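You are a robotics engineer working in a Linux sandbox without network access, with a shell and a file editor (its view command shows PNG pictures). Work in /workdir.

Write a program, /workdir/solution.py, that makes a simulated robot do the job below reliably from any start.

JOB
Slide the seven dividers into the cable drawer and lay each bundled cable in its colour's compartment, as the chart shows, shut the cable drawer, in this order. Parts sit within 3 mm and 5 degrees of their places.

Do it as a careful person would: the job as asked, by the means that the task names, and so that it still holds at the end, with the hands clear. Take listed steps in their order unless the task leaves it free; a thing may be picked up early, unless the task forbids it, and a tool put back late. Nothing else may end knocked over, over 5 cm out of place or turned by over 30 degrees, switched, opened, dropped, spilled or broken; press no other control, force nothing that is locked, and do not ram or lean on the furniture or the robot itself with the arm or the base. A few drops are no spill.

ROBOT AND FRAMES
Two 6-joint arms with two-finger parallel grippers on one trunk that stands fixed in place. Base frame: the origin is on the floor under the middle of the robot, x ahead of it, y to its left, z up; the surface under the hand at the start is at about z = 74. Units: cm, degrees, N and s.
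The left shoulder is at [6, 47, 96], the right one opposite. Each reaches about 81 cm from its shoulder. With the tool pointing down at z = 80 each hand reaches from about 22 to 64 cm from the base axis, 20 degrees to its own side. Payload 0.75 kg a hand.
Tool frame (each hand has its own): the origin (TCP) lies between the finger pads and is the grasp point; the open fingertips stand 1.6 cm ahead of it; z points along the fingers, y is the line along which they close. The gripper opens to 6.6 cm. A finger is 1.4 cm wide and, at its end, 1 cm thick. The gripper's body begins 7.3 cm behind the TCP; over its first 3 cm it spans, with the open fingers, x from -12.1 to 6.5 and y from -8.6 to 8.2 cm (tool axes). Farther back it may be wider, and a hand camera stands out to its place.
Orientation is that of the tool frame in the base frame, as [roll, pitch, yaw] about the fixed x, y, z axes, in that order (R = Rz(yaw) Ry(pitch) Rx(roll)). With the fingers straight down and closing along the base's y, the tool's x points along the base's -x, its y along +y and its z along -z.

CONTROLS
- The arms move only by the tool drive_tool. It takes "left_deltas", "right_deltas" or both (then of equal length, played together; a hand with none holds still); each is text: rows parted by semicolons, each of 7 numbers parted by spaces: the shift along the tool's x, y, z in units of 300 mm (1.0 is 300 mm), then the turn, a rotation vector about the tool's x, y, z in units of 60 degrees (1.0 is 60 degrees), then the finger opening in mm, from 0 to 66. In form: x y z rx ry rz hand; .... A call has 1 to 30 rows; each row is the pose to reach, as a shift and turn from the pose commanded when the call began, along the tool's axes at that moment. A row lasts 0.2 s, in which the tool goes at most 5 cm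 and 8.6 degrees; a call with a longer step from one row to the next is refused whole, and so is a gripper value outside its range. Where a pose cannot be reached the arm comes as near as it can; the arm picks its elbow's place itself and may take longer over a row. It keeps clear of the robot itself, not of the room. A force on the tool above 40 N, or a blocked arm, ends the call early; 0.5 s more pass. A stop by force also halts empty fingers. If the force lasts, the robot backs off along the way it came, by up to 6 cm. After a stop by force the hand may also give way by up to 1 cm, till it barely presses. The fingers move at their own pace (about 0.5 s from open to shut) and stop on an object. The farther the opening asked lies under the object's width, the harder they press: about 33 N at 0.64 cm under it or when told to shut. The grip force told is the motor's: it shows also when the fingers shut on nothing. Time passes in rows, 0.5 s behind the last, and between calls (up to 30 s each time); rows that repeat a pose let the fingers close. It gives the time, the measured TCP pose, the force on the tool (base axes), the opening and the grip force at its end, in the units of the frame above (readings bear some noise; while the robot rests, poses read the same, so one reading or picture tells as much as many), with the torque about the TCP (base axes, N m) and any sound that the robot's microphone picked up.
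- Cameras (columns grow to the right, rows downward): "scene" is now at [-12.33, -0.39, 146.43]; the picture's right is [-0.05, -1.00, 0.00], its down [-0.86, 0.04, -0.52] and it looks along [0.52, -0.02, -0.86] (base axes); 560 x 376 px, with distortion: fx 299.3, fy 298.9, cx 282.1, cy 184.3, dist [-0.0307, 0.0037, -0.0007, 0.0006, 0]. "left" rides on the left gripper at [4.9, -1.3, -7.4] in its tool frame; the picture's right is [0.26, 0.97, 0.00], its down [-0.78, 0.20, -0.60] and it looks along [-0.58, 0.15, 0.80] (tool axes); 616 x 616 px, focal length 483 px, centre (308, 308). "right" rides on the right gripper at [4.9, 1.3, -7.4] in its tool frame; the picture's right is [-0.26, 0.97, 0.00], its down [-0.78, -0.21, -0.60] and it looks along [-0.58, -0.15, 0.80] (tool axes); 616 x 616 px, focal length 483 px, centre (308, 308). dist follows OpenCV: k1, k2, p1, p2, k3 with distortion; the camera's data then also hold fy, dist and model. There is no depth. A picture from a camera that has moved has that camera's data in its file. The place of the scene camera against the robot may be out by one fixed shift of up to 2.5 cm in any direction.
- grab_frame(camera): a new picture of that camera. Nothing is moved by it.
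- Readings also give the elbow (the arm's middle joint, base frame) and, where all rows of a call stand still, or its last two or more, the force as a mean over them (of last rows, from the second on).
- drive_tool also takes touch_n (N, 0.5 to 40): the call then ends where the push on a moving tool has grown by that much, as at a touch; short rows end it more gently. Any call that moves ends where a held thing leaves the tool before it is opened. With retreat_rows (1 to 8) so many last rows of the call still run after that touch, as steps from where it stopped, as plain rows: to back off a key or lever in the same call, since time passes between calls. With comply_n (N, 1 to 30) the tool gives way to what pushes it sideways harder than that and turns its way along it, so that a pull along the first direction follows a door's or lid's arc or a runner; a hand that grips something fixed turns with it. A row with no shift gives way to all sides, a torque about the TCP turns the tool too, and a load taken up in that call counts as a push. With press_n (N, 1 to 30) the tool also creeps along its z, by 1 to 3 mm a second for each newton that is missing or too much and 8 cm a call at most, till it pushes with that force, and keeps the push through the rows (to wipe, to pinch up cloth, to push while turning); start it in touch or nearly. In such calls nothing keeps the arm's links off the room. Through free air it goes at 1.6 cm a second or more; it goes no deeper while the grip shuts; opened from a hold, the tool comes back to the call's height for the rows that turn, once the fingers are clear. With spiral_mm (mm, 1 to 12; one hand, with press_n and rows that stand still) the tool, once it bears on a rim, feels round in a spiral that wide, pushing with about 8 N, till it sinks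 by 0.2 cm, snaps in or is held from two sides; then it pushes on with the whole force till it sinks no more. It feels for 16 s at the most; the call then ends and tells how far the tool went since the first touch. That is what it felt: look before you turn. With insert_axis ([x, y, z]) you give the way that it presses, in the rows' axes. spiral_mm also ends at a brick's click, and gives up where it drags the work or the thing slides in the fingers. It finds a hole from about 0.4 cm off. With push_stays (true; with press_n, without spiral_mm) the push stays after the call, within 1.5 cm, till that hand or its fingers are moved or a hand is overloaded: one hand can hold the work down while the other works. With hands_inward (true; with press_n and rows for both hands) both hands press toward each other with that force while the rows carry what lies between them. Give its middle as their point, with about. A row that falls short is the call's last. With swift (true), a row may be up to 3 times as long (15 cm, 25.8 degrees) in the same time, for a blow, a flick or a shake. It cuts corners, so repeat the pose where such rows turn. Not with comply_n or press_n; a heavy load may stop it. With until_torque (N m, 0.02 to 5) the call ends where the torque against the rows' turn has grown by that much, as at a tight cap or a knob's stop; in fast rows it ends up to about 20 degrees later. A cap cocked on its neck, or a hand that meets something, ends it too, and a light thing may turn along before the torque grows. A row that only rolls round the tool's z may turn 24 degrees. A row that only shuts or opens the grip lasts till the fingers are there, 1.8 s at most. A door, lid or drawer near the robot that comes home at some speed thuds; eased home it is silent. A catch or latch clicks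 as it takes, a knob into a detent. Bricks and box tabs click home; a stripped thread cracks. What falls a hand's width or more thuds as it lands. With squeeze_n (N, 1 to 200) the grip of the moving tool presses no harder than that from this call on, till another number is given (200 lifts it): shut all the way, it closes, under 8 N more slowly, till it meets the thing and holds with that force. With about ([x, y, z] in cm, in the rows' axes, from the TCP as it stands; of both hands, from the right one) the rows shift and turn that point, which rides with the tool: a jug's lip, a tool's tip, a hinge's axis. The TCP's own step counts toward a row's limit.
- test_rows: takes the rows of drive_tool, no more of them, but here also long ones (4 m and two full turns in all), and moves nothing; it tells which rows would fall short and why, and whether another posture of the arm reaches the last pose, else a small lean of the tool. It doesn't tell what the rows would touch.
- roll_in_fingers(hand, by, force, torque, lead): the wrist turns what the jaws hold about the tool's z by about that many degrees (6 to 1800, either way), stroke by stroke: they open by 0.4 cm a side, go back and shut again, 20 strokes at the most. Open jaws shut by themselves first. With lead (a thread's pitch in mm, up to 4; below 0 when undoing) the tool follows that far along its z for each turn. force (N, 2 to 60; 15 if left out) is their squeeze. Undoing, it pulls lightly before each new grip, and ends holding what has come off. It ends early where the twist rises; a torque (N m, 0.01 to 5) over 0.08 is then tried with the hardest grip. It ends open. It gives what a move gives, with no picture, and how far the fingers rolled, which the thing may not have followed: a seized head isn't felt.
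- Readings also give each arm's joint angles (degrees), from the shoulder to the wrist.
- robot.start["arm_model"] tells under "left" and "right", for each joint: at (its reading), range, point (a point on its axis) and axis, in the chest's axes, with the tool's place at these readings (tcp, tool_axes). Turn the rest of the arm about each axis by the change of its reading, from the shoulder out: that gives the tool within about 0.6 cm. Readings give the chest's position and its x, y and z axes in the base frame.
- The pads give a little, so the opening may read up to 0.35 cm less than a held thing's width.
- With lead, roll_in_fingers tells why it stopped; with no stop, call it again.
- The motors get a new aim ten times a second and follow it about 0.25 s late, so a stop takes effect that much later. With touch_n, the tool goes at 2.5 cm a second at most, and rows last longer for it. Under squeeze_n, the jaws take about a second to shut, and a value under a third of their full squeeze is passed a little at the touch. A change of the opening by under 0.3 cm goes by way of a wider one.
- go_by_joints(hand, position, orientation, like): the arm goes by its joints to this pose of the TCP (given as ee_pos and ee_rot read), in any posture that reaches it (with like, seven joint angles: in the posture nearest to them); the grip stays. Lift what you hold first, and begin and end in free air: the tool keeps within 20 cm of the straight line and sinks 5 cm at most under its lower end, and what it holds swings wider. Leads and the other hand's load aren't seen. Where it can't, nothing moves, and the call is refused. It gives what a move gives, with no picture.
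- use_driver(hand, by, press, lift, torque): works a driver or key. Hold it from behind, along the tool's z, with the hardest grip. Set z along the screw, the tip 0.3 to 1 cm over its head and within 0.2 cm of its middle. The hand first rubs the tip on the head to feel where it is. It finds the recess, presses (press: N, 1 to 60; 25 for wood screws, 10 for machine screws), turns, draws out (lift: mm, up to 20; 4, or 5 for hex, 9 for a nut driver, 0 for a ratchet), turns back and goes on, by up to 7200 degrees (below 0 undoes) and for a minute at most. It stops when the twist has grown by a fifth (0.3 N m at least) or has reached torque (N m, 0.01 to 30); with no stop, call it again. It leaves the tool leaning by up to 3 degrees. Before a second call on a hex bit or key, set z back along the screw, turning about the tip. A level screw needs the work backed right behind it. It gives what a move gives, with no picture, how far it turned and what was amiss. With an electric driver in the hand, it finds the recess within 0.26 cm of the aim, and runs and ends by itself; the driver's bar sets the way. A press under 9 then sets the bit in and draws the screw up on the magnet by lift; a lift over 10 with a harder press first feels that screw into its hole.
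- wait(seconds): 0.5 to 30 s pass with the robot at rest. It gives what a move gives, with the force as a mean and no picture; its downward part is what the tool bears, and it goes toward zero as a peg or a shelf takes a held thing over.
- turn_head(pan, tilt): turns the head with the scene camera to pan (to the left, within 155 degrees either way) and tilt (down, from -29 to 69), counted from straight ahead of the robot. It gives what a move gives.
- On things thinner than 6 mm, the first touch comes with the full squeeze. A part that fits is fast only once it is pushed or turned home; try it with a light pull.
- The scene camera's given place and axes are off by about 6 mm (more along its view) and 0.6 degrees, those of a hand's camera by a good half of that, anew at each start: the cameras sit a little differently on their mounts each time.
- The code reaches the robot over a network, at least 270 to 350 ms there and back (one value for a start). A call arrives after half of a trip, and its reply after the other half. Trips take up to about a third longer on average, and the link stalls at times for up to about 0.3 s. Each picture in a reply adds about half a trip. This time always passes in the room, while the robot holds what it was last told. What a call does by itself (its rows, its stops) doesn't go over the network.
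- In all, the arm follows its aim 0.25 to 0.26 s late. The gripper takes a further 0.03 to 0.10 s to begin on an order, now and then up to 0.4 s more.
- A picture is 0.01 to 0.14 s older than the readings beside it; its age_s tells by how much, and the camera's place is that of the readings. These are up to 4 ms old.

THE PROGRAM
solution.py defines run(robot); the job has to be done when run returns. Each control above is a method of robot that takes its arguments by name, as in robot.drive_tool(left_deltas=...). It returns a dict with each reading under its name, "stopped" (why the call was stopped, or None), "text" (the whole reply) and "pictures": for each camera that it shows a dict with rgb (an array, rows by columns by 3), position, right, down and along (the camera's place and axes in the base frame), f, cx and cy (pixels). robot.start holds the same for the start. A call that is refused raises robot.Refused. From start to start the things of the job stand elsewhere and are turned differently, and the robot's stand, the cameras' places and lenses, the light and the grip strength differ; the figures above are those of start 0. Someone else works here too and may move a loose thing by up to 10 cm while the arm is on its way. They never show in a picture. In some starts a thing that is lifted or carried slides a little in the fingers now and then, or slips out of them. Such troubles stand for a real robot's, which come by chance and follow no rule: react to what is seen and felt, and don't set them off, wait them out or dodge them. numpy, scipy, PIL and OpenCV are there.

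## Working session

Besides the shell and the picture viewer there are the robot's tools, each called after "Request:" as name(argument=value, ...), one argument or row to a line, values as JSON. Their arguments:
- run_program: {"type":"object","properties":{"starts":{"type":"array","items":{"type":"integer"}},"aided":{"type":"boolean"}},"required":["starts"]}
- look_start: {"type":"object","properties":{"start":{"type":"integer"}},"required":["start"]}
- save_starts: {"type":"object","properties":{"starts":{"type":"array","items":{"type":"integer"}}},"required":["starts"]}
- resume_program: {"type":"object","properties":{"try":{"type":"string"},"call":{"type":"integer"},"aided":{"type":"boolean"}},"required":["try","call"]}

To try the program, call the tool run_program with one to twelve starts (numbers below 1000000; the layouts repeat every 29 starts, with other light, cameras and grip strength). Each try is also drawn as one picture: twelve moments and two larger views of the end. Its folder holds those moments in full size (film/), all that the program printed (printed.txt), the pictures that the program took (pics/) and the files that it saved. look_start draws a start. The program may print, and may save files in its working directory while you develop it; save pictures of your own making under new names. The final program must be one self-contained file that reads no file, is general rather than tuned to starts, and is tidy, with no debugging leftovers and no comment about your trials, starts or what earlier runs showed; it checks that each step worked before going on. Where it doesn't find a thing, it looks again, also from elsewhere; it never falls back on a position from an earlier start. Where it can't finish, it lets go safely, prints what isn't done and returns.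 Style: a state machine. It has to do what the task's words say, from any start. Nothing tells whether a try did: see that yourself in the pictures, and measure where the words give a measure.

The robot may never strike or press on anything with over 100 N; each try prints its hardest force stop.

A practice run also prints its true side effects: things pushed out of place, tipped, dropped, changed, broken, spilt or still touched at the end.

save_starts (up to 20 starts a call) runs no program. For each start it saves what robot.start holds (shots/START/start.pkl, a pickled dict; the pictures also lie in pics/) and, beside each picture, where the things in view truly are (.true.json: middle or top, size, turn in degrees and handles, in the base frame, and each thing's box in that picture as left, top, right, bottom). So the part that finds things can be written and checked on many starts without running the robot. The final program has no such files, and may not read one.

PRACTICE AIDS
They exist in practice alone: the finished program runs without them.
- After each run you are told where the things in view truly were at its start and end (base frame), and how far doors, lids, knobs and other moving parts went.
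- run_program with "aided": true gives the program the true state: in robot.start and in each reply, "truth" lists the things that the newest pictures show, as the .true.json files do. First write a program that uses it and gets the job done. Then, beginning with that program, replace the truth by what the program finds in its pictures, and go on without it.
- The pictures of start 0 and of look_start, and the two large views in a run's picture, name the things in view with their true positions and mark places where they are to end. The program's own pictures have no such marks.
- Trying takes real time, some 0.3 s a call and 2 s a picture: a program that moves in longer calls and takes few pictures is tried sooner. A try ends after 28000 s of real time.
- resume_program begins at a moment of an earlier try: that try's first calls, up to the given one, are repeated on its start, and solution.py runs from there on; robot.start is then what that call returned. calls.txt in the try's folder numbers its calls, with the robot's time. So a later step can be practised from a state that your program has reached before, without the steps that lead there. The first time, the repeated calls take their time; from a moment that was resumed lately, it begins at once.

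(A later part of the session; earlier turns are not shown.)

```bash
cd /workdir && cat src/j_job.py
```

```text
# ------------------------------------------------------------------ the job

HEAD_POSES = ((0, 50), (18, 54), (-18, 54), (0, 60))
MOST_SETBACKS = 16

# Views of the drawer for calibrating the left arm: (point looked at, yaws, leans, distance).
CALIBRATION_VIEWS = (((0, 10, 2), (-50, -40, -30), (30, 20, 10), 44),
                     ((0, 14, 2), (10, 0, -10, -20), (20, 30, 10), 36),
                     ((0, 18, 2), (-15, -25, -40), (8, 18, 30), 28),
                     ((2, 14, 2), (-55, -45), (22, 30, 40), 28),
                     ((2, 17, 2), (-25, -35, -45), (38, 30), 22),
                     ((2, 8, 2), (0, -12, -24, -36, -48), (30, 40), 25))


class Job:
    """The state machine.  Each state is a method that returns the next state, or None at the end."""

    def __init__(self, robot):
        self.robot, self.room = robot, Room()
        self.arms = [Arm(robot, side, self.room) for side in ('left', 'right')]
        self.room.put('table', np.eye(4), [TABLE])
        self.room.put('stand', np.eye(4), STAND)
        self.room.put('unseen', np.eye(4), [box(20, 50, -70, 70, 0, 82), box(50, 90, -70, 70, 0, 84)])
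        self.open_drawer = self.head_error = self.order = self.table = self.rack = None
        self.uncalibrated, self.depth, self.pushes, self.is_shut = list(self.arms), 0.0, 0, False
        self.slots, self.filled, self.cables, self.laid, self.blocked = list(range(7)), [], {}, [], []
        self.arm = self.groove = self.colour = self.spot = self.stray = self.last_seen = self.way = None
        self.misses, self.tries, self.stray_waits, self.gentle_grips = 0, 0, False, {}

    def run(self):
        state, setbacks = self.survey, 0
        while state:
            log(state.__name__, self.robot.n, self.robot.t)  #dbg
            try:
                state = state()
            except (Setback, self.robot.Refused) as trouble:
                print(f'{state.__name__}: {trouble}')
                log('SETBACK', state.__name__, trouble, self.robot.n); save_state(self)  #dbg
                setbacks, self.misses = setbacks + 1, self.misses + 1
                state = self.recover if setbacks < MOST_SETBACKS else self.give_up if state != self.give_up else None
        self.report()

    def report(self):
        undone = [f'the divider of groove {k + 1}' for k in range(7) if k not in self.filled]
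        undone += [f'the {colour} cable' for colour in COLOURS if colour not in self.laid]
        undone += [] if self.is_shut else ['shutting the drawer']
        print('Not done: ' + ', '.join(undone) if undone else 'Done.')

    # What is known of the room

    @property
    def drawer(self):
        return self.open_drawer @ pose([self.depth, 0, 0])

    def furniture(self):
        """The drawer and its cabinet, as things that hide others."""
        return [(self.drawer, DRAWER_SOLIDS + [HANDLE]), (self.open_drawer, [CABINET, CHART])]

    def refresh_room(self):
        self.room.remove('unseen')
        for name, (T, solids) in zip(('drawer', 'cabinet'), self.furniture()):
            self.room.put(name, T, solids)
        self.room.put('dividers', self.drawer, divider_solids(self.filled))
        if self.rack is not None:
            self.room.put('rack', self.rack, rack_solids(self.slots))
        self.room.put('stray', self.stray, [] if self.stray is None else [DIVIDER_BOX])
        for colour in COLOURS:
            self.room.remove(colour)
        for colour, cable in self.cables.items():
            self.room.put(colour, cable, [CABLE_BOX])

    def other(self, arm):
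        return self.arms[1 - self.arms.index(arm)]

    def engage(self, arm):
        """Make this the working arm; the other one gets out of its way."""
        self.other(arm).park()
        self.arm = arm
        return arm

    def head_picture(self, pan, tilt):
        self.robot.turn_head(pan=pan, tilt=tilt)
        picture = Picture(self.robot.grab_frame(camera='scene')['pictures']['scene'])
        if self.head_error is not None:
            picture.camera = picture.camera @ self.head_error
        dump('scene', picture)  #dbg
        return picture

    def sight_drawer(self, picture):
        """The drawer's pose as a hand's picture shows it, or None; notes it if the drawer has slid."""
        for slide in (0.4, 2.5, 8):
            drawer = track_drawer(picture, self.drawer, self.filled, slide)
            if drawer is not None:
                depth = (inverse(self.open_drawer) @ drawer)[0, 3]
                self.depth = depth if depth > 0.45 else 0.0
                self.refresh_room()
                return drawer
        return None

    def sight_open_drawer(self, picture):
        drawer = self.sight_drawer(picture)
        if self.depth > 0:
            raise Setback('the drawer is not fully open')
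        return drawer

    # Finding things

    def survey(self):
        """Look over the table from the head, from one head pose after another until all is found."""
        for arm in sorted(self.arms, key=lambda a: a is not self.arm):
            arm.park()
        for pan, tilt in HEAD_POSES:
            picture = self.head_picture(pan, tilt)
            if self.find_drawer(picture) and self.find_loose_things(picture):
                return self.calibrate if self.uncalibrated else self.choose
        raise Setback('not everything is in sight')

    def find_drawer(self, picture):
        if self.open_drawer is None:
            found = locate_drawer(picture)
            if found is None:
                return False
            self.open_drawer, self.head_error = found[0], inverse(picture.camera) @ found[1]
            picture.camera = found[1]
        depth = depth_of(picture, self.open_drawer)
        if depth is not None and abs(depth - self.depth) > 1.2:
            self.depth = depth if depth > 1.2 else 0.0
        self.order = self.order or read_chart(picture, self.open_drawer)
        return self.order is not None

    def find_loose_things(self, picture):
        rack = locate_rack(picture, self.slots, self.furniture())
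        if rack is not None and (self.rack is None or np.abs(rack - self.rack)[:2, [0, 3]].dot([14, 1]).max() > 1.5):
            self.rack = rack
        hands = [(arm.pose, hand_solids(arm.gap)) for arm in self.arms]
        plan = Plan(picture, pose([46, 0, CABLE_Z]), 27, 68, 0.3, self.furniture() + hands)
        self.table = plan.keep_to_table()
        self.cables = find_cables(plan, self.loose_colours())
        self.refresh_room()
        return rack is not None or not self.slots if len(self.filled) < 7 else len(self.cables) == len(self.loose_colours())

    def loose_colours(self):
        """The colours of the cables that are neither laid nor in a hand."""
        holding = len(self.filled) == 7 and any(arm.held is not None for arm in self.arms)
        return [colour for colour in COLOURS if colour not in self.laid and not (holding and colour == self.colour)]

    def calibrate(self):
        """Learn where an arm's hand and camera truly are by looking at the drawer from several postures."""
        arm, pictures = self.engage(self.uncalibrated[0]), []
        for target, yaws, leans, distance in CALIBRATION_VIEWS:
            attitudes = [attitude(yaw * arm.sign, lean) for yaw in yaws for lean in leans]
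            q = arm.viewpoint(apply(self.drawer, np.multiply(target, [1, arm.sign, 1])), attitudes, distance)
            if q is not None:
                arm.travel(q, OPEN)
                pictures.append(arm.look())
        mount = fit_mount(pictures, arm.mount, arm.gap) if pictures else None
        if mount is None:
            raise Setback(f'the {arm.side} camera does not show its fingers')
        arm.mount = mount
        dump('calibrate', arm.side, mount, arm.gap, self.drawer, *pictures)  #dbg
        for _ in range(2):
            sightings = []
            for picture in pictures:
                picture.mask_fingers(mount, arm.gap)
                fit = fit_drawer(picture, inverse(arm.pose_at(picture.joints) @ mount) @ self.drawer, self.order)
                sightings += [(picture.joints, self.drawer @ inverse(fit.T))] if fit else []
            errors = arm.calibrate(sightings) if len(sightings) >= 3 else np.zeros(0)
            log('  calibrated', len(pictures), errors, arm.offsets, arm.shift)  #dbg
        if (errors < 0.5).sum() < 3:
            raise Setback(f'the {arm.side} camera does not show the drawer well enough')
        self.uncalibrated.remove(arm)
        self.room.put('stand', pose(arm.shift), STAND)
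        return self.calibrate if self.uncalibrated else self.choose

    def choose(self):
        """Go on with the first step of the job that is not done."""
        self.refresh_room()
        holder = next((arm for arm in self.arms if arm.held is not None), None)
        if holder is None and len(self.filled) + len(self.slots) < 7 and not (self.slots and self.stray_waits):
            return self.find_stray
        if self.depth > 0 and not self.blocked and len(self.laid) < len(COLOURS):
            return self.reopen
        if holder is not None:
            self.arm = holder
            return self.lay_cable if len(self.filled) == 7 else self.carry_divider
        if len(self.filled) < 7:
            return self.take_divider
        if len(self.laid) < len(COLOURS):
            return self.take_cable if self.cables else self.survey
        return self.shut

    def nearest_arms(self, T):
        return sorted(self.arms, key=lambda arm: -arm.sign * T[1, 3])

    def pick_plan(self, plans):
        """The first of these plans; after setbacks a later one, so that the same thing is not tried over and over."""
        plans = list(itertools.islice(plans, 1 + self.misses // 2))
        return plans[-1] if plans else None

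    # Dividers

    def empty_grooves(self):
        return [groove for groove in range(7) if groove not in self.filled]

    def fitting_grips(self, arm):
        """The grips with which this arm can fill some empty groove, those for the leftmost first.

        A groove is reached for, with a grip near the divider's end, only if neither arm gets there otherwise."""
        def reaches(hand, grips):
            return (grip for grip in grips if fitting_posture(hand, self.drawer, groove, inverse(grip), 42) is not None)

        for groove in self.empty_grooves():
            yield from reaches(arm, FITTING_GRIPS)
            if all(next(reaches(hand, FITTING_GRIPS), None) is None for hand in self.arms):
                yield from reaches(arm, REACHING_GRIPS)

    def divider_plans(self, dividers, arms, movable, way=STRAIGHT_UP):
        """Ways to take a divider, which is given in each pose that it may be faced in: (arm, pose, grip, posture).

        Those that may brush the movable things come last."""
        for ignore, arm in itertools.product(((), movable), arms):
            face_grips = [*itertools.islice(self.fitting_grips(arm), 2), *PLAIN_GRIPS]
            holds = [(divider, grip) for grip in face_grips for divider in dividers if (divider @ grip)[2, 2] < -0.55]
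            holds += [hold for pair in zip(*([(d, grip) for grip in cross_grips(d)] for d in dividers[:2])) for hold in pair]
            for divider, grip in holds:
                q = taking_posture(arm, divider, grip, way, ignore)
                if q is not None:
                    yield arm, divider, grip, q

    def take_divider(self):
        """Find the leftmost divider in the rack and close on it; if it is not there twice, count it as a stray."""
        divider = self.rack @ in_slot(self.slots[0])
        arms = self.nearest_arms(divider)
        arm = self.engage(next(self.divider_plans([divider], arms, ['stray']), arms)[0])
        arm.travel(side_view(arm, divider), OPEN)
        rack, score = fit_rack(arm.look(), self.rack, self.slots, 8, self.furniture())
        log('  rack', self.slots[0], to_vector(inverse(self.rack) @ rack)[[0, 1, 5]], round(float(score), 2), 'true', true_offset(arm, rack @ in_slot(self.slots[0])))  #dbg
        if score < 0.3 or np.linalg.norm((rack - self.rack)[:3, 3]) > 2:
            raise Setback('the rack is not where it was')
        self.rack = rack
        self.refresh_room()
        plan = self.pick_plan(self.divider_plans([rack @ in_slot(self.slots[0])], [arm], ['stray']))
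        if plan is None:
            raise Setback('the next divider is out of reach')
        try:
            take_divider(*plan)
        except Setback:
            if self.misses:
                self.last_seen = rack @ in_slot(self.slots.pop(0))
            raise
        self.slots.pop(0)
        self.way = STRAIGHT_UP
        return self.lift_divider

    def lift_divider(self):
        self.tries, self.stray_waits = 0, False
        self.refresh_room()
        self.arm.move(*(shifted(self.arm.pose, shift) for shift in self.way), step=1.0, touching=True)
        return self.carry_divider

    def look_down_on(self, point):
        """Pictures of a place on the table from several sides, by the hand that gets the most of them."""
        sides = ((-60, -45, -30), (60, 45, 30), (0, -15, 15))
        views = {arm: [q for yaws in sides for q in [arm.viewpoint(point, [
            attitude(yaw - 11 * arm.sign, lean) for yaw in yaws for lean in (0, -10, 10, 20, 30)], 30)] if q is not None]
            for arm in self.nearest_arms(pose(point))}
        arm, pictures = self.engage(max(views, key=lambda a: len(views[a]))), []
        for q in views[arm]:
            arm.travel(q, OPEN)
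            pictures.append(arm.look())
        return pictures

    def stray_places(self):
        """Where to look for a missing divider: where it was last seen, where the head sees spare wood, and elsewhere."""
        yield self.last_seen
        for arm in self.arms:
            arm.park()
        picture = self.head_picture(*HEAD_POSES[0])
        picture.free &= picture.outline_of(np.c_[self.table, np.full(len(self.table), TABLE_Z)])
        yield search_divider([picture], pose([45, 0, TABLE_Z + 2]), 60, *self.known_things())[0]
        yield from (self.rack, self.drawer @ pose([0, 12, 0]), self.drawer @ pose([0, -12, 0]))

    def known_things(self):
        """All that may hide a stray divider, and those of these things that could be taken for one."""
        wooden = [(self.rack, rack_solids(self.slots)[1:]), (self.drawer, divider_solids(self.filled)), (self.open_drawer, [CHART])]
        return wooden + self.furniture() + [(self.rack, [RACK_BLOCK])], wooden

    def find_stray(self):
        """Search for a divider that is neither in the rack nor in a groove."""
        self.stray = None
        for place in self.stray_places():
            place = level(place, TABLE_Z + 2)
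            self.room.put('stray', place, [box(-8, 8, -8, 8, 0, 6)])
            pictures = self.look_down_on(place[:3, 3])
            self.stray = find_stray_divider(pictures, place, *self.known_things()) if len(pictures) > 1 else None
            if self.stray is not None:
                log('  STRAY', self.robot.n, self.stray[:3, 3], eul(self.stray), 'true', true_stray(self.arm, self.stray))  #dbg
< truncated lines 298-341 >
...ce in handovers(giver, taker, grip, self.open_drawer[0, 3] - 21):
            q = giver.posture_for([giving, giving @ pose([0, 0, -7])], 1.5)
            if q is not None and taking_posture(taker, place, grip) is not None and side_view(taker, place) is not None:
                break
        else:
            raise Setback('the hands cannot meet')
        faced = inverse(giver.held) @ inverse(giving) @ place
        log('  pass', giver.side, place[:3, 3], eul(place), q)  #dbg
        giver.travel(q)
        see_held_divider(giver, giver.look())
        giver.move(place @ inverse(giver.held @ faced))
        divider = giver.pose @ giver.held @ faced
        self.room.put('given', divider, [DIVIDER_BOX])
        self.room.put('hand', giver.pose, hand_solids(giver.gap))
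        self.arm = taker
        taker.travel(side_view(taker, divider), OPEN)
        divider = sight_divider(taker, divider, WIDE_SEARCH, [1, 1, 1, 2, 2, 2])
        self.room.put('given', divider, [DIVIDER_BOX])
        take_divider(taker, divider, grip, taking_posture(taker, divider, grip))
        self.arm = giver
        giver.let_go(giver.gap + 1.5)
        giver.move(giver.pose @ pose([0, 0, -3]), giver.pose @ pose([0, 0, -7]))
        self.room.put('hand', taker.pose, hand_solids(taker.gap))
        self.engage(taker)
        self.room.remove('hand')
        self.room.remove('given')
        return self.carry_divider

    def fit_divider(self):
        self.sight_open_drawer(self.arm.look())
        Insertion(self.arm, self.drawer, self.groove, self.filled).run()
        return self.leave_divider

    def leave_divider(self):
        arm = self.arm
        self.last_seen = arm.pose @ arm.held
        arm.let_go(2.0)
        self.room.put('dividers', self.drawer, divider_solids(self.filled + [self.groove]))
        arm.move(arm.pose @ pose([0, 0, -1.5]), shifted(arm.pose, [-2, 0, 5]), touching=True)
        return self.check_divider

    def look_into_drawer(self, y, height=11):
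        """A picture by the working hand from above the drawer's front, about this far to the left in it."""
        arm = self.arm
        views = (self.drawer @ pose([-7 - k / 2, y + arm.sign * k / 2, height], attitude(-arm.sign * k, lean))
                 for k in range(0, 20, 2) for lean in (20, 30))
        arm.travel(next((q for q in (arm.posture_for([T], 2, gap=OPEN) for T in views) if q is not None), None), OPEN)
        return arm.look()

    def check_divider(self):
        """See that the divider stands on the floor in its groove; if two views show it high, press it home."""
        arm, groove, high = self.arm, self.groove, []
        for offset, height in ((6.5, 11), (5, 13), (8, 11), (-3, 12)):
            picture = self.look_into_drawer(np.clip(groove_y(groove) + arm.sign * offset, -23, 23), height)
            drawer = self.sight_drawer(picture)
            self.room.put('dividers', self.drawer, divider_solids(self.filled + [groove]))
            feet = None if drawer is None else seat_of(picture, drawer, groove, self.filled)
            log('  DIVIDER', groove, arm.side, feet, 'true', true_divider(arm, groove))  #dbg
            if feet is not None and feet.max() < 0.25:
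                self.filled.append(groove)
                self.misses = 0
                return self.choose
            high += [] if feet is None else [feet]
            if len(high) == 2:
                return self.press_home(drawer, np.mean(high, axis=0))
        raise Setback('the divider does not show in its groove')

    def press_home(self, drawer, feet):
        """Take the divider in its groove again, by the first grip that reaches, and push it down level."""
        self.tries += 1
        slope = math.degrees((feet[0] - feet[1]) / DIVIDER[0])
        arm, divider = self.arm, drawer @ in_groove(self.groove, 0, feet.mean()) @ pose(rotation=turn('y', slope))
        for grip in (FITTING_GRIPS[1], *REACHING_GRIPS) if self.tries < 8 else ():
            q = arm.posture_for([divider @ grip @ STAND_OFF, divider @ grip], -0.3, gap=opening_for(grip))
            if q is not None:
                take_divider(arm, divider, grip, q)
                arm.move(drawer @ in_groove(self.groove, -0.4, -0.4) @ inverse(arm.held), step=0.3, touching=True)
                return self.leave_divider
        raise Setback('the divider does not go down to the floor')

    # Cables

    def compartment(self, colour, drawer=None):
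        return (self.drawer if drawer is None else drawer) @ in_compartment(self.order.index(colour))

    def direct_plan(self, colour, cable):
        """How one arm can take this cable straight to its compartment: (arm, grip, picking); or None."""
        if colour not in self.gentle_grips:
            self.gentle_grips[colour] = laying_grips(self.nearest_arms(self.compartment(colour)), self.compartment(colour))
        options = ((arm, grip, picking(arm, cable, grip, colour)) for arm, grip in self.gentle_grips[colour])
        return next((option for option in options if option[2]), None)

    def free_spots(self):
        """Places on the table where a cable would lie well clear of all else, the most central first."""
        outline = box_points(CABLE_BOX, 1.0)
        for y in (0, 4, -4, 8, -8, 12, -12, 17, -17, 22, -22, 28, -28):
            for back, yaw in ((21, 0), (24, 0), (22, 45), (22, -45), (21, 90), (26, 90)):
                spot = pose([self.open_drawer[0, 3] - back, y, CABLE_Z], turn('z', yaw))
                points = apply(spot, outline)
                if (self.room.clearance(points, ('table',)) > 1.5 and
                        min(cv2.pointPolygonTest(self.table, tuple(p), True) for p in points[:, :2]) > 2):
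                    yield spot

    def relay_plan(self, colour):
        """How a cable can be moved to a place from which it gets to its compartment: (arm, grip, picking, place); or None."""
        cable = self.cables[colour]
        grips = [(arm, cable_grip(arm, lean, roll)) for roll in (0, 6, 12, 16) for arm in self.nearest_arms(cable)
                 for lean in (15, 5, 25, 35, 44)]
        options = ((arm, grip, picking(arm, cable, grip, colour)) for arm, grip in grips)
        picks = list(itertools.islice((option for option in options if option[2]), 6))
        self.room.remove(colour)
        try:
            for spot in self.free_spots() if picks else []:
                if self.depth > 0 or self.direct_plan(colour, spot):
                    for (arm, grip, pick), faced in itertools.product(picks, (spot, spot @ END_FOR_END)):
                        if laying(arm, faced, inverse(grip), TABLE_DROPS):
                            return arm, grip, pick, faced
            return None
        finally:
            self.refresh_room()

    def cable_plans(self):
        waiting = [colour for colour in self.order if colour in self.cables]
        for colour in [] if self.blocked else waiting:
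            plan = self.direct_plan(colour, self.cables[colour])
            if plan:
                yield colour, *plan, None
        for colour in self.blocked or waiting:
            plan = self.relay_plan(colour) if colour in self.cables else None
            if plan:
                yield colour, *plan

    def take_cable(self):
        """Pick up a cable: one that can go straight to its compartment if there is one, else one to move nearer."""
        plan = next(self.cable_plans(), None)
        if plan is None and not self.blocked:
            return self.make_room
        if plan is None:
            self.blocked = []
            raise Setback('no cable can be reached')
        colour, arm, grip, (q, guess, opening, way), self.spot = plan
        log('  plan', colour, arm.side, to_vector(grip)[[0, 2]], grip[:3, 2], opening, 'spot', None if self.spot is None else self.spot[:2, 3])  #dbg
        self.engage(arm).travel(q, opening)
        cable = sight_cable(arm, guess, colour, self.furniture())
        self.cables[colour], off = cable, to_vector(inverse(guess) @ cable)
        if np.linalg.norm(off[:3]) > 1.3 or abs(off[5]) > 10 or not arm.postures(cable @ grip):
            return self.choose
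        self.colour = colour
        del self.cables[colour]
        self.refresh_room()
        take_cable(arm, cable, grip)
        arm.move(*(shifted(cable @ grip, shift) for shift in way), step=1.0)
        return self.lay_cable

    def lay_cable(self):
        arm, colour = self.arm, self.colour
        place, drops = (self.compartment(colour), DRAWER_DROPS) if self.spot is None else (self.spot, TABLE_DROPS)
        plan = laying(arm, place, arm.held, drops, arm.gap)
        if plan is None:
            return self.put_aside
        q, let_go = plan
        self.engage(arm).travel(q)
        if self.spot is None:
            picture, believed = arm.look(), self.drawer
            picture.mask(arm.pose @ arm.held, [CABLE_BOX])
            drawer = self.sight_open_drawer(picture)
            let_go = let_go if drawer is None else drawer @ inverse(believed) @ let_go
        log('  drop', to_vector(inverse(place) @ let_go)[:3])  #dbg
        set_down(arm, let_go)
        if self.spot is None:
            return self.check_cable
        self.cables[colour] = self.spot
        self.blocked = [other for other in self.blocked if other != colour]
        return self.choose

    def put_aside(self):
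        self.put_down(self.arm)
        raise Setback('what the hand held had to be put down again')

    def put_down(self, arm):
        """Set what this hand holds level on a free part of the table or, failing that, on the cables there."""
        lean = np.clip(wrap(heading(arm.held[[0, 2], 0] * [1, -1]), 180), 0, 50)
        outline = np.r_[arm.load, hand_points(arm.gap)]
        for (height, margin, ignore), y, back, yaw in itertools.product(
                ((0.3, 1.5, ['table']), (CABLE[2], 0.5, COLOURS)), range(0, 40, 4), (21, 25, 17), (0, -45, 45, -90)):
            hand = pose([self.open_drawer[0, 3] - back, arm.sign * y, 0], attitude(arm.sign * yaw, lean))
            hand[2, 3] = TABLE_Z + height - apply(hand, outline)[:, 2].min()
            on_table = min(cv2.pointPolygonTest(self.table, tuple(p), True) for p in apply(hand, arm.load)[:, :2]) > 2
            q = arm.posture_for([shifted(hand, [0, 0, 5]), hand], margin, ignore=ignore) if on_table else None
            if q is not None:
                self.last_seen = hand @ arm.held
                self.engage(arm).travel(q)
                return set_down(arm, self.last_seen)
        raise Setback('there is no room to put anything down')

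    def check_cable(self):
        """See, from one side or another, that the cable lies in its compartment, front to back."""
        colour = self.colour
        for offset, height in ((0, 11), (3, 14), (-3, 14)):
            picture = self.look_into_drawer(compartment_y(self.order.index(colour)) + offset, height)
            drawer = self.sight_drawer(picture)
            drawer = self.drawer if drawer is None else drawer
            place = self.compartment(colour, drawer)
            cable, score = fit_laid_cable(picture, place, colour, [(drawer, [FRONT_PANEL])])
            off = to_vector(inverse(place) @ cable)
            log('  CABLE', colour, self.arm.side, off[[0, 1, 5]], round(float(score), 2), 'true', true_laid(self.arm, colour))  #dbg
            if score > 0.2 and abs(off[0]) < 2.6 and abs(off[1]) < 1.6:
                self.laid.append(colour)
                self.misses = 0
                return self.choose
        raise Setback(f'the {colour} cable does not lie in its compartment')

    # The drawer

    def slide(self, depth):
        """Ease the drawer to this depth, feeling for the stop at either end, and note where it gets to."""
        plan = sliding([arm for arm in self.nearest_arms(self.drawer) if arm.held is None], self.open_drawer, self.depth, depth)
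        if plan is None:
            raise Setback('the drawer is out of reach')
        arm, q, start, end, retreat = plan
        sense = np.sign(depth - self.depth)
        onward = sense * self.open_drawer[:3, 0]
        self.engage(arm).travel(q, SHUT)
        arm.move(start, step=1.0)
        if abs(depth - self.depth) > 2:
            arm.move(shifted(end, -2 * onward), step=0.8, touching=True)
        arm.move(end, step=0.2, touching=True)
        drag = max(-arm.force @ onward, 10)
        for beyond in np.arange(0.4, OVERTRAVEL.get(depth, 0), 0.4):
            if arm.stopped or -arm.force @ onward > drag + 8:
                break
            arm.move(shifted(end, beyond * onward), step=0.15, touching=True)
            log('  felt', beyond, (arm.pose - end)[:3, 3] @ onward, arm.force)  #dbg
        short = (end - arm.pose)[:3, 3] @ onward
        log('  slid', depth, 'short', short, 'F', arm.force)  #dbg
        arm.move(shifted(arm.pose, retreat * [0.5, 0.5, 0]), shifted(arm.pose, retreat), step=1.0, touching=True)
        self.depth = depth if short < 0.5 else depth - sense * short
        self.refresh_room()

    def make_room(self):
        """Push the drawer part of the way in, to get at cables that lie against its front."""
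        self.pushes += 1
        if self.pushes > 3:
            raise Setback('no cable can be reached')
        self.slide(8.0)
        self.blocked = list(self.cables)
        return self.choose

    def reopen(self):
        self.slide(0.0)
        self.sight_open_drawer(self.look_into_drawer(9 * self.arm.sign))
        return self.choose

    def shut(self):
        self.slide(TRAVEL)
        self.arm.park()
        seen = depth_of(self.head_picture(*HEAD_POSES[0]), self.open_drawer)
        if self.depth < TRAVEL or (seen is not None and seen < TRAVEL - 1.8):
            raise Setback('the drawer stops short of shut')
        self.is_shut = True
        return None

    # Trouble

    def recover(self):
        """Get the hands free of whatever they are near, then look at everything again."""
        for arm in sorted(self.arms, key=lambda a: a is not self.arm):
            if arm.held is not None:
                self.last_seen = arm.pose @ arm.held
                arm.take(self.robot.wait(seconds=1))
            if arm.held is None or arm.gap < 0.1:
                arm.let_go(max(arm.gap, arm.opening, 1.5) if arm.gap < 1 else min(OPEN, arm.gap + LETTING_GO))
            if arm.pose[2, 3] < FLOOR_Z + 9:
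                arm.rise(5)
        self.room.remove('hand')
        self.room.remove('given')
        return self.survey

    def give_up(self):
        """Lay down whatever is held and stand clear."""
        for arm in sorted(self.arms, key=lambda a: a is not self.arm):
            if arm.held is not None and arm.gap > 0.1:
                self.put_down(arm)
            arm.park()
        return None


def run(robot):
    robot = Spy(robot)  #dbg
    job = Job(robot)  #dbg
    return dev_run(job)  #dbg
    Job(robot).run()
```

```bash
cd /workdir && sed -n 292,345p src/j_job.py
```

```text
            place = level(place, TABLE_Z + 2)
            self.room.put('stray', place, [box(-8, 8, -8, 8, 0, 6)])
            pictures = self.look_down_on(place[:3, 3])
            self.stray = find_stray_divider(pictures, place, *self.known_things()) if len(pictures) > 1 else None
            if self.stray is not None:
                log('  STRAY', self.robot.n, self.stray[:3, 3], eul(self.stray), 'true', true_stray(self.arm, self.stray))  #dbg
                self.last_seen = self.stray
                return self.take_stray
        self.stray_waits = True
        raise Setback('a divider is missing')

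    def take_stray(self):
        """Take hold of the stray divider; if the fingers find no room round it, empty the rack or move the drawer first."""
        self.refresh_room()
        self.way = self.room.way_out(apply(self.stray, box_points(DIVIDER_BOX, 1.0)), ('stray', 'table', 'rack', *COLOURS))
        faced, arms = [self.stray @ flip for flip in FLIPS], self.nearest_arms(self.stray)
        plan = None if self.way is None else self.pick_plan(self.divider_plans(faced, arms, COLOURS, self.way))
        if plan is None:
            self.stray_waits = True
            if self.slots:
                return self.choose
            if self.stray[0, 3] < self.drawer[0, 3] + PANEL_X + 3:
                self.slide(0.0 if self.depth > 4 else 8.0)
            raise Setback('the fingers find no room round the dropped divider')
        log('  stray grip', plan[0].side, to_vector(plan[2]), width_in(plan[2]), self.way.ravel())  #dbg
        self.engage(plan[0])
        take_divider(*plan)
        self.stray = None
        return self.lift_divider

    def carry_divider(self):
        """Take the held divider to an empty groove if the hand and its grip suit one, else pass it on.

        If that gets nowhere, put it down, to take it up afresh."""
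        arm = self.arm
        self.tries += 1 if see_held_divider(arm, arm.look()) else 2
        if self.tries > 5:
            return self.put_aside
        for self.groove in self.empty_grooves() if suits_fitting(arm.held) else []:
            q = fitting_posture(arm, self.drawer, self.groove, arm.held, 40 - 3 * self.tries)
            if q is not None:
                self.engage(arm).travel(q)
                return self.fit_divider
        return self.hand_over

    def hand_over(self):
        """Hold the divider out across the middle; the other hand takes it by a free edge."""
        giver, taker = self.arm, self.other(self.arm)
        grip = next(self.fitting_grips(taker), PLAIN_GRIPS[0])
        for giving, place in handovers(giver, taker, grip, self.open_drawer[0, 3] - 21):
            q = giver.posture_for([giving, giving @ pose([0, 0, -7])], 1.5)
            if q is not None and taking_posture(taker, place, grip) is not None and side_view(taker, place) is not None:
                break
        else:
```

```bash
cd /workdir && cat src/g_arm.py
```

```text
# ------------------------------------------------------------------ the arms

OPEN, SHUT = 6.6, 0.0
TCP = pose([0, 0, -TCP_TO_TIP])
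TIP_OFFSET = pose([0.4, 0, -0.1])
NOTHING = np.zeros((0, 3))
STRETCHED = 27
MOST_BIAS = np.array([0.6, 1.8, 1.3, 0.8, 0.8, 0.8])


class Setback(Exception):
    """A step did not work as meant; the state machine decides what to do about it."""


class Arm:
    """One arm.  Its poses are in the world frame, once it has been calibrated against the drawer."""

    def __init__(self, robot, side, room):
        self.robot, self.side, self.room, self.sign = robot, side, room, 1 if side == 'left' else -1
        self.take(robot.start)
        first = robot.start.get('pictures', {}).get(side) or robot.grab_frame(camera=side)['pictures'][side]
        self.read_mount = inverse(forward(side, self.joints)) @ Picture(first).camera
        self.mount = inverse(TIP_OFFSET) @ self.read_mount
        self.offsets, self.shift = np.zeros(6), np.zeros(3)
        self.aim = forward(side, self.joints)
        self.sense, self.bias = np.zeros(6), np.zeros((2, 6))
        self.opening, self.load, self.held, self.stopped = OPEN, NOTHING, None, None
        self.random = np.random.default_rng(0)

    def take(self, reply):
        """Note the readings of a reply."""
        self.gap = reply[f'{self.side}_finger_gap']
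        self.force = np.array(reply[f'{self.side}_force'])
        self.joints = np.delete(reply[f'{self.side}_joint angles'], 2) * JOINT_SIGNS[self.side]
        rotation = Rotation.from_euler('xyz', reply[f'{self.side}_ee_rot'], degrees=True).as_matrix()
        self.read = pose(reply[f'{self.side}_ee_pos'], rotation) @ inverse(TCP)
        self.refine_joints(self.read)

    def refine_joints(self, read):
        finer = nearest_posture(self.side, read, self.joints)
        if finer is not None and np.abs(finer - self.joints).max() < 2:
            self.joints = finer

    def pose_at(self, q):
        return shifted(forward(self.side, q + self.offsets), self.shift) @ TIP_OFFSET

    @property
    def pose(self):
        return self.pose_at(self.joints)

    def postures(self, T):
        found = postures(self.side, shifted(T @ inverse(TIP_OFFSET), -self.shift))
        return [q - self.offsets for q in found if in_range(q - self.offsets)]

    def look(self, fingers=(-1, 1)):
        picture = Picture(self.robot.grab_frame(camera=self.side)['pictures'][self.side])
        self.refine_joints(picture.camera @ inverse(self.read_mount))
        picture.joints, picture.camera = self.joints, self.pose @ self.mount
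        picture.mask_fingers(self.mount, self.gap, fingers)
        return picture

    def calibrate(self, sightings):
        """Fit the joints' zero errors and the shoulder's place to (joint angles, true camera pose) pairs.

        Returns the distance that is left for each pair."""
        def errors(x):
            self.offsets, self.shift = x[:6], x[6:]
            return np.array([to_vector(inverse(self.pose_at(q)) @ camera @ inverse(self.mount)) for q, camera in sightings])

        def misfit(x):
            return np.r_[(errors(x) / np.repeat([0.15, 0.3], 3)).ravel(), x / [1.2, 0.7, 0.7, 4, 4, 4, 2, 2, 1]]

        return np.linalg.norm(errors(least_squares(misfit, np.zeros(9), loss='soft_l1').x)[:, :3], axis=1)

    # Planning

    def next_posture(self, T, q, leeway):
        """The posture next to q for this pose; given leeway, or with the wrist nearly straight, one that comes close."""
        exact = min(self.postures(T), key=lambda other: np.abs(other - q).sum(), default=None)
        if exact is not None and np.abs(exact - q).max() < 15:
            return exact
        if abs(q[4]) > 25 and not leeway:
            return None

        def misfit(other):
            return np.r_[to_vector(inverse(T) @ self.pose_at(other)) * np.repeat([10, 1], 3), 0.1 * (other - q)]

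        near = least_squares(misfit, np.clip(q, JOINT_LOW, JOINT_HIGH), bounds=(JOINT_LOW, JOINT_HIGH), xtol=1e-4).x
        return near if np.abs(misfit(near)[:6]).max() < 3 + leeway else None

    def line(self, start, goals, step=2.0, leeway=0):
        """Postures along straight lines through the goals, or None if the arm cannot follow them."""
        path, T = [start], self.pose_at(start)
        for goal in goals:
            v = to_vector(inverse(T) @ goal)
            count = int(np.ceil(max(np.linalg.norm(v[:3]) / step, np.linalg.norm(v[3:]) / 5, 0.1)))
            for k in range(1, count + 1):
                path.append(self.next_posture(blend(T, goal, k / count), path[-1], leeway))
                if path[-1] is None:
                    return None
            T = goal
        return path[1:]

    def sweep(self, corners):
        """Postures along straight lines in joint space, near enough to each other to be rows of a call."""
        path = [corners[0]]
        for start, end in zip(corners, corners[1:]):
            count = 1 + int(np.abs(end - start).max() / 7)
            while True:
                leg = np.linspace(start, end, count + 1)
                poses = [forward(self.side, q) @ TCP for q in leg]
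                steps = np.array([to_vector(inverse(A) @ B) for A, B in zip(poses, poses[1:])]).reshape(-1, 2, 3)
                excess = (np.linalg.norm(steps, axis=2) / [3.6, 6.8]).max()
                if excess <= 1:
                    break
                count = 1 + int(count * excess)
            path += list(leg[1:])
        return path[1:]

    def clearance(self, path, gap=None, load=None, ignore=()):
        """For each posture, the room that is left around the arm, the hand and what it carries."""
        hand = np.concatenate([hand_points(self.gap if gap is None else gap), self.load if load is None else load])
        joints = np.array([elbow_and_wrist(self.side, q) for q in path]) + self.shift
        forearm = joints[:, :1] + np.linspace(0, 1, 8)[:, None] * (joints[:, 1:] - joints[:, :1])
        return np.minimum(self.room.clearance(np.array([apply(self.pose_at(q), hand) for q in path]), ignore),
                          self.room.clearance(forearm, ignore) - LINK_RADIUS)

    def posture_for(self, goals, margin=0.0, elbow=STRETCHED, **shape):
        """The handiest posture at the first goal from which the arm gets through the others, or None."""
        for q in sorted(self.postures(goals[0]), key=lambda q: abs(q[3]) + 0.3 * abs(q[5])):
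            path = self.line(q, goals)
            if path and min(p[2] for p in path) > elbow and self.clearance(path, **shape).min() > margin:
                return q
        return None

    def strain(self, T):
        """How near this pose brings the arm to being stretched, folded, twisted or straight in the wrist."""
        return min((max(0, 35 - abs(q[4])) / 8 + max(0, 55 - q[2], q[2] - 135) / 15 + abs(q[3]) / 90 + abs(q[5]) / 180
                    for q in self.postures(T)), default=np.inf)

    def viewpoint(self, target, attitudes, distance=24.0):
        """A posture, in the first of the attitudes that is free, with the target in sight clear of the fingers."""
        for R in attitudes:
            q = self.posture_for([pose(target - R @ apply(self.mount, np.array([0, -0.25, 1]) * distance), R)], 2.0, gap=OPEN)
            if q is not None:
                return q
        return None

    def raised(self, q, height):
        """The posture that holds the hand higher by this much; if that twists the wrist, one that raises the wrist."""
        lifted = sorted(self.postures(shifted(self.pose_at(q), [0, 0, height])), key=lambda other: np.abs(other - q).max())
        if not lifted:
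            return q + [0, -height, 0, 0, 0, 0]
        return lifted[0] if np.abs(lifted[0] - q).max() < 45 else np.r_[lifted[0][:3], q[3:]]

    def detours(self, start, goal, tries):
        """Lists of postures to go by, the plainest first."""
        yield []
        for height in (4, 7, 12):
            up, over, down = (self.raised(q, height) for q in (start, (start + goal) / 2, goal))
            yield from ([over], [up], [down], [up, down])
        up, down = self.raised(start, 4), self.raised(goal, 4)
        for spread in np.linspace(0.3, 1.5, tries):
            middle = (start + goal) / 2 + [0, -8, 0, 0, 0, 0] + self.random.normal(0, [15, 15, 15, 25, 25, 25]) * spread
            middle = np.clip(middle, JOINT_LOW + 1, JOINT_HIGH - 1)
            yield [up, middle, down] if self.random.random() < 0.6 else [middle]

    def keeps_clear(self, path, margin, slope):
        """Whether a path keeps this margin, which narrows with this slope to the room that there is at its ends."""
        steps = np.diff([forward(self.side, q)[:3, 3] for q in path], axis=0)
        gone, room = np.r_[0, np.linalg.norm(steps, axis=1).cumsum()], self.clearance(path)
        narrowed = np.minimum(room[0] + slope * gone, room[-1] + slope * (gone[-1] - gone)) - 0.25
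        return (room > np.minimum(margin, narrowed)).all()

    def free_paths(self, goal):
        """Paths to this posture, those with the widest margin first."""
        for margin, slope, tries in ((3.0, 0.4, 20), (1.8, 0.2, 60), (0.7, 0.03, 150)):
            for vias in self.detours(self.joints, goal, tries):
                rows = np.array([self.joints, *self.sweep([self.joints, *vias, goal])])
                finer = np.r_[np.linspace(rows[:-1], rows[1:], 3, endpoint=False, axis=1).reshape(-1, 6), [goal]]
                if all(map(in_range, vias)) and all(self.keeps_clear(path, margin, slope) for path in (rows, finer)):
                    log('    route', margin, len(vias), len(rows), self.clearance(rows[[0, -1]])) if margin < 3 else None  #dbg
                    yield list(rows[1:])

    def swing(self, path):
        """How far a path swings the hand's load back towards the robot, or high above the table."""
        x, _, z = np.array([(self.pose_at(q) @ self.held)[:3, 3] for q in path]).T
        return max(0, min(x[0], x[-1], 33) - x.min() - 2) + max(0, z.max() - max(z[0], z[-1], 102) - 2) / 2

    def route(self, goal):
        """A free path to this posture; with a load, one that swings it as little as can be found."""
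        options = []
        for path in itertools.islice(self.free_paths(goal), 20):
            options.append((0 if self.held is None else self.swing(path), path))
            if options[-1][0] == 0:
                break
        if not options:
            raise Setback(f'the {self.side} arm finds no free way')
        return min(options, key=lambda option: option[0])[1]

    # Moving

    def lag(self, q, sense):
        """How far gravity and friction leave each joint from its aim when it moves in this sense."""
        upper = UPPER_ARM * np.sin(np.radians(q[1] + ELBOW_OFFSET)) / 30
        weight = forward(self.side, q) @ [0, 0, -13, 1]
        fore = (weight[:3] - SHOULDERS[self.side]) @ turn('z', q[0])[:, 0] / 30 - upper
        load = 0.78 * upper + 0.57 * fore
        wrist = [forward(self.side, q)[2, 2] - forward(self.side, q + np.eye(6)[j])[2, 2] for j in (3, 4)]
        sag = np.array([0, load, 0.37, 31 * wrist[0], 33 * wrist[1], 0])
        friction = np.array([0.15, 0.36 + 0.38 * abs(load), 0.36, 0.1, 0.13, 0.07])
        return sag - sense * friction + self.bias[(sense > 0).astype(int), range(6)]

    def drive(self, aims, opening=None, **options):
        """Send the aims as rows.  Returns whether they ran to their end."""
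        self.opening = self.opening if opening is None else opening
        aims = subdivided([self.aim] + aims)
        for first in range(0, len(aims), 30):
            batch = aims[first:first + 30]
            rows = [to_vector(inverse(self.aim @ TCP) @ T @ TCP) / np.repeat([30, 60], 3) for T in batch]
            text = ';'.join(' '.join(f'{x:.6f}' for x in row) + f' {10 * self.opening:.1f}' for row in rows)
            reply = self.robot.drive_tool(**{f'{self.side}_deltas': text}, **options)
            self.take(reply)
            self.stopped = reply['stopped']
            finished = not self.stopped and 'out of reach' not in reply['text']
            self.aim = batch[-1] if finished else self.read
            if self.held is not None and (self.gap < 0.1 or 'left the tool' in str(self.stopped)):
                raise Setback(f'the {self.side} hand lost what it held')
            if not finished:
                return False
        return True

    def follow(self, path, opening=None, touching=False, **options):
        """Drive through the postures, allowing for the joints' lag."""
        aims, turning = [], self.joints
        start = self.joints  #dbg
        for q in path:
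            moving = np.abs(q - turning) > [0.05, 0.1, 0.1, 0.15, 0.15, 0.15]
            self.sense, turning = np.where(moving, np.sign(q - turning), self.sense), np.where(moving, q, turning)
            aims.append(forward(self.side, q - self.lag(q, self.sense)))
        finished = self.drive(aims + aims[-1:], opening, **options)
        dump('follow', self.side, np.array(path), start, self.joints, self.sense, self.bias.copy(), touching, finished, np.array([q - self.lag(q, self.sense) for q in path[-1:]]))  #dbg
        if finished and not touching:
            error = np.clip(self.joints - path[-1], -0.6, 0.6)
            self.bias[(self.sense > 0).astype(int), range(6)] += error * [0.6, 0.6, 0.6, 0.25, 0.25, 0.25]
            self.bias = np.clip(self.bias, -MOST_BIAS, MOST_BIAS)
        return finished

    def move(self, *goals, step=2.0, touching=False, **options):
        """Go in straight lines through the goals; only a move that is meant to touch may end early."""
        path = self.line(self.joints, goals, step, leeway=4)
        if path is None:
            raise Setback(f'the {self.side} arm cannot get there')
        if not self.follow(path, touching=touching, **options) and not touching:
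            raise Setback(f'the {self.side} arm was stopped')

    def settle(self, goal, within=0.2, tries=3):
        """Correct until the fingertips are within this distance of the goal."""
        for _ in range(tries):
            if np.linalg.norm(self.pose[:3, 3] - goal[:3, 3]) > within:
                self.move(goal)

    def gain_room(self):
        """In a tight place, go up a little if that gives more room."""
        path = self.line(self.joints, [shifted(self.pose, [0, 0, 3])], 1.0) or []
        room = self.clearance([self.joints, *path])
        if room[0] < 1.5 and room.min() > room[0] - 0.2 and room[-1] > room[0] + 0.4:
            self.follow(path, touching=True)

    def travel(self, q, opening=None):
        """Go through free air to this posture."""
        if q is None:
            raise Setback(f'the {self.side} arm cannot get there')
        self.gain_room()
        for _ in range(2):
            finished = self.follow(self.route(q) + [q], opening)
            if finished and (np.abs(self.joints - q) < [5, 5, 5, 30, 8, 30]).all():
                return
            log('   travel off', self.joints, q)  #dbg
            if self.stopped:
                break
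        raise Setback(f'the {self.side} arm was held up on its way')

    def rise(self, height):
        """Go straight up, as far towards this height as the arm can."""
        for part in (1, 0.6, 0.3):
            path = self.line(self.joints, [shifted(self.pose, [0, 0, part * height])], 1.0)
            if path:
                self.follow(path, touching=True)
                return

    def park(self):
        """Stand by the arm's own shoulder, clear of the other arm and of the head's view."""
        T = pose([22, 45 * self.sign, 104], attitude())
        if np.linalg.norm(self.pose[:3, 3] - T[:3, 3]) > 6:
            self.travel(self.posture_for([T], load=NOTHING))

    def grip(self, opening, **options):
        self.drive([self.aim] * 3, opening, **options)

    def hold(self, held, solid):
        """Note that a thing of this shape sits in the hand with this pose."""
        self.held, self.load = from_vector(to_vector(held)), apply(held, box_points(solid, 2.5))

    def let_go(self, opening):
        self.held, self.load = None, NOTHING
        self.grip(opening)


def subdivided(poses):
    """The poses after the first, with more put in wherever a step is too long for one row."""
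    rows = []
    for A, B in zip(poses, poses[1:]):
        step = to_vector(inverse(A @ TCP) @ B @ TCP)
        count = 1 + int(max(np.linalg.norm(step[:3]) / 4.8, np.linalg.norm(step[3:]) / 8.3))
        rows += [blend(A, B, k / count) for k in range(1, count + 1)]
    return rows
```

```bash
cd /workdir && cat dev/lg.sh dev/ld.py dev/ed.py; grep -n -E "SETBACK|plan |put_aside|CABLE|gap|drop|hand " runs/030_start103/printed.txt | cut -c1-220 | tail -70
```

```text
#!/bin/sh
# lg.sh run from to : condensed log
grep -v -E "^  (cable|neutrals|depth|chart|drawer|calibrated|track)|^  rack \[|^(choose|calibrate|survey|recover|leave_divider|lift_divider|carry_divider) |^    seat" /workdir/runs/$1/log.txt | sed -E 's/ +/ /g; s/\[ /[/g; s/ \]/]/g; s/array//g; s/drive_tool 0\] //; s/\(the readings.*//; s/; the commanded.*//' | cut -c1-${4:-170} | sed -n "$2,$3p"
from fake import *
def load(run,n,start=None):
    s=int(run.split('start')[1])%29
    j=Job(R(s)); st,arms,j.room.groups,D0=pickle.load(open(f'/workdir/runs/{run}/state{n}.pkl','rb')); j.__dict__.update(st); j.uncalibrated=[]; j.arm=None if j.arm is None else j.arms[j.arm]
    for a,d in zip(j.arms,arms): a.__dict__.update(d)
    return j
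def sub(p,a,b):
    p='/workdir/src/'+p+'.py'; s=open(p).read(); assert s.count(a)>=1,(p,a); open(p,'w').write(s.replace(a,b))
def block(p,a,b,new):
    p='/workdir/src/'+p+'.py'; s=open(p).read(); i=s.index(a); j=len(s) if b is None else s.index(b,i); open(p,'w').write(s[:i]+new+s[j:])
1:put_aside: what the hand held had to be put down again
4:put_aside: what the hand held had to be put down again
```

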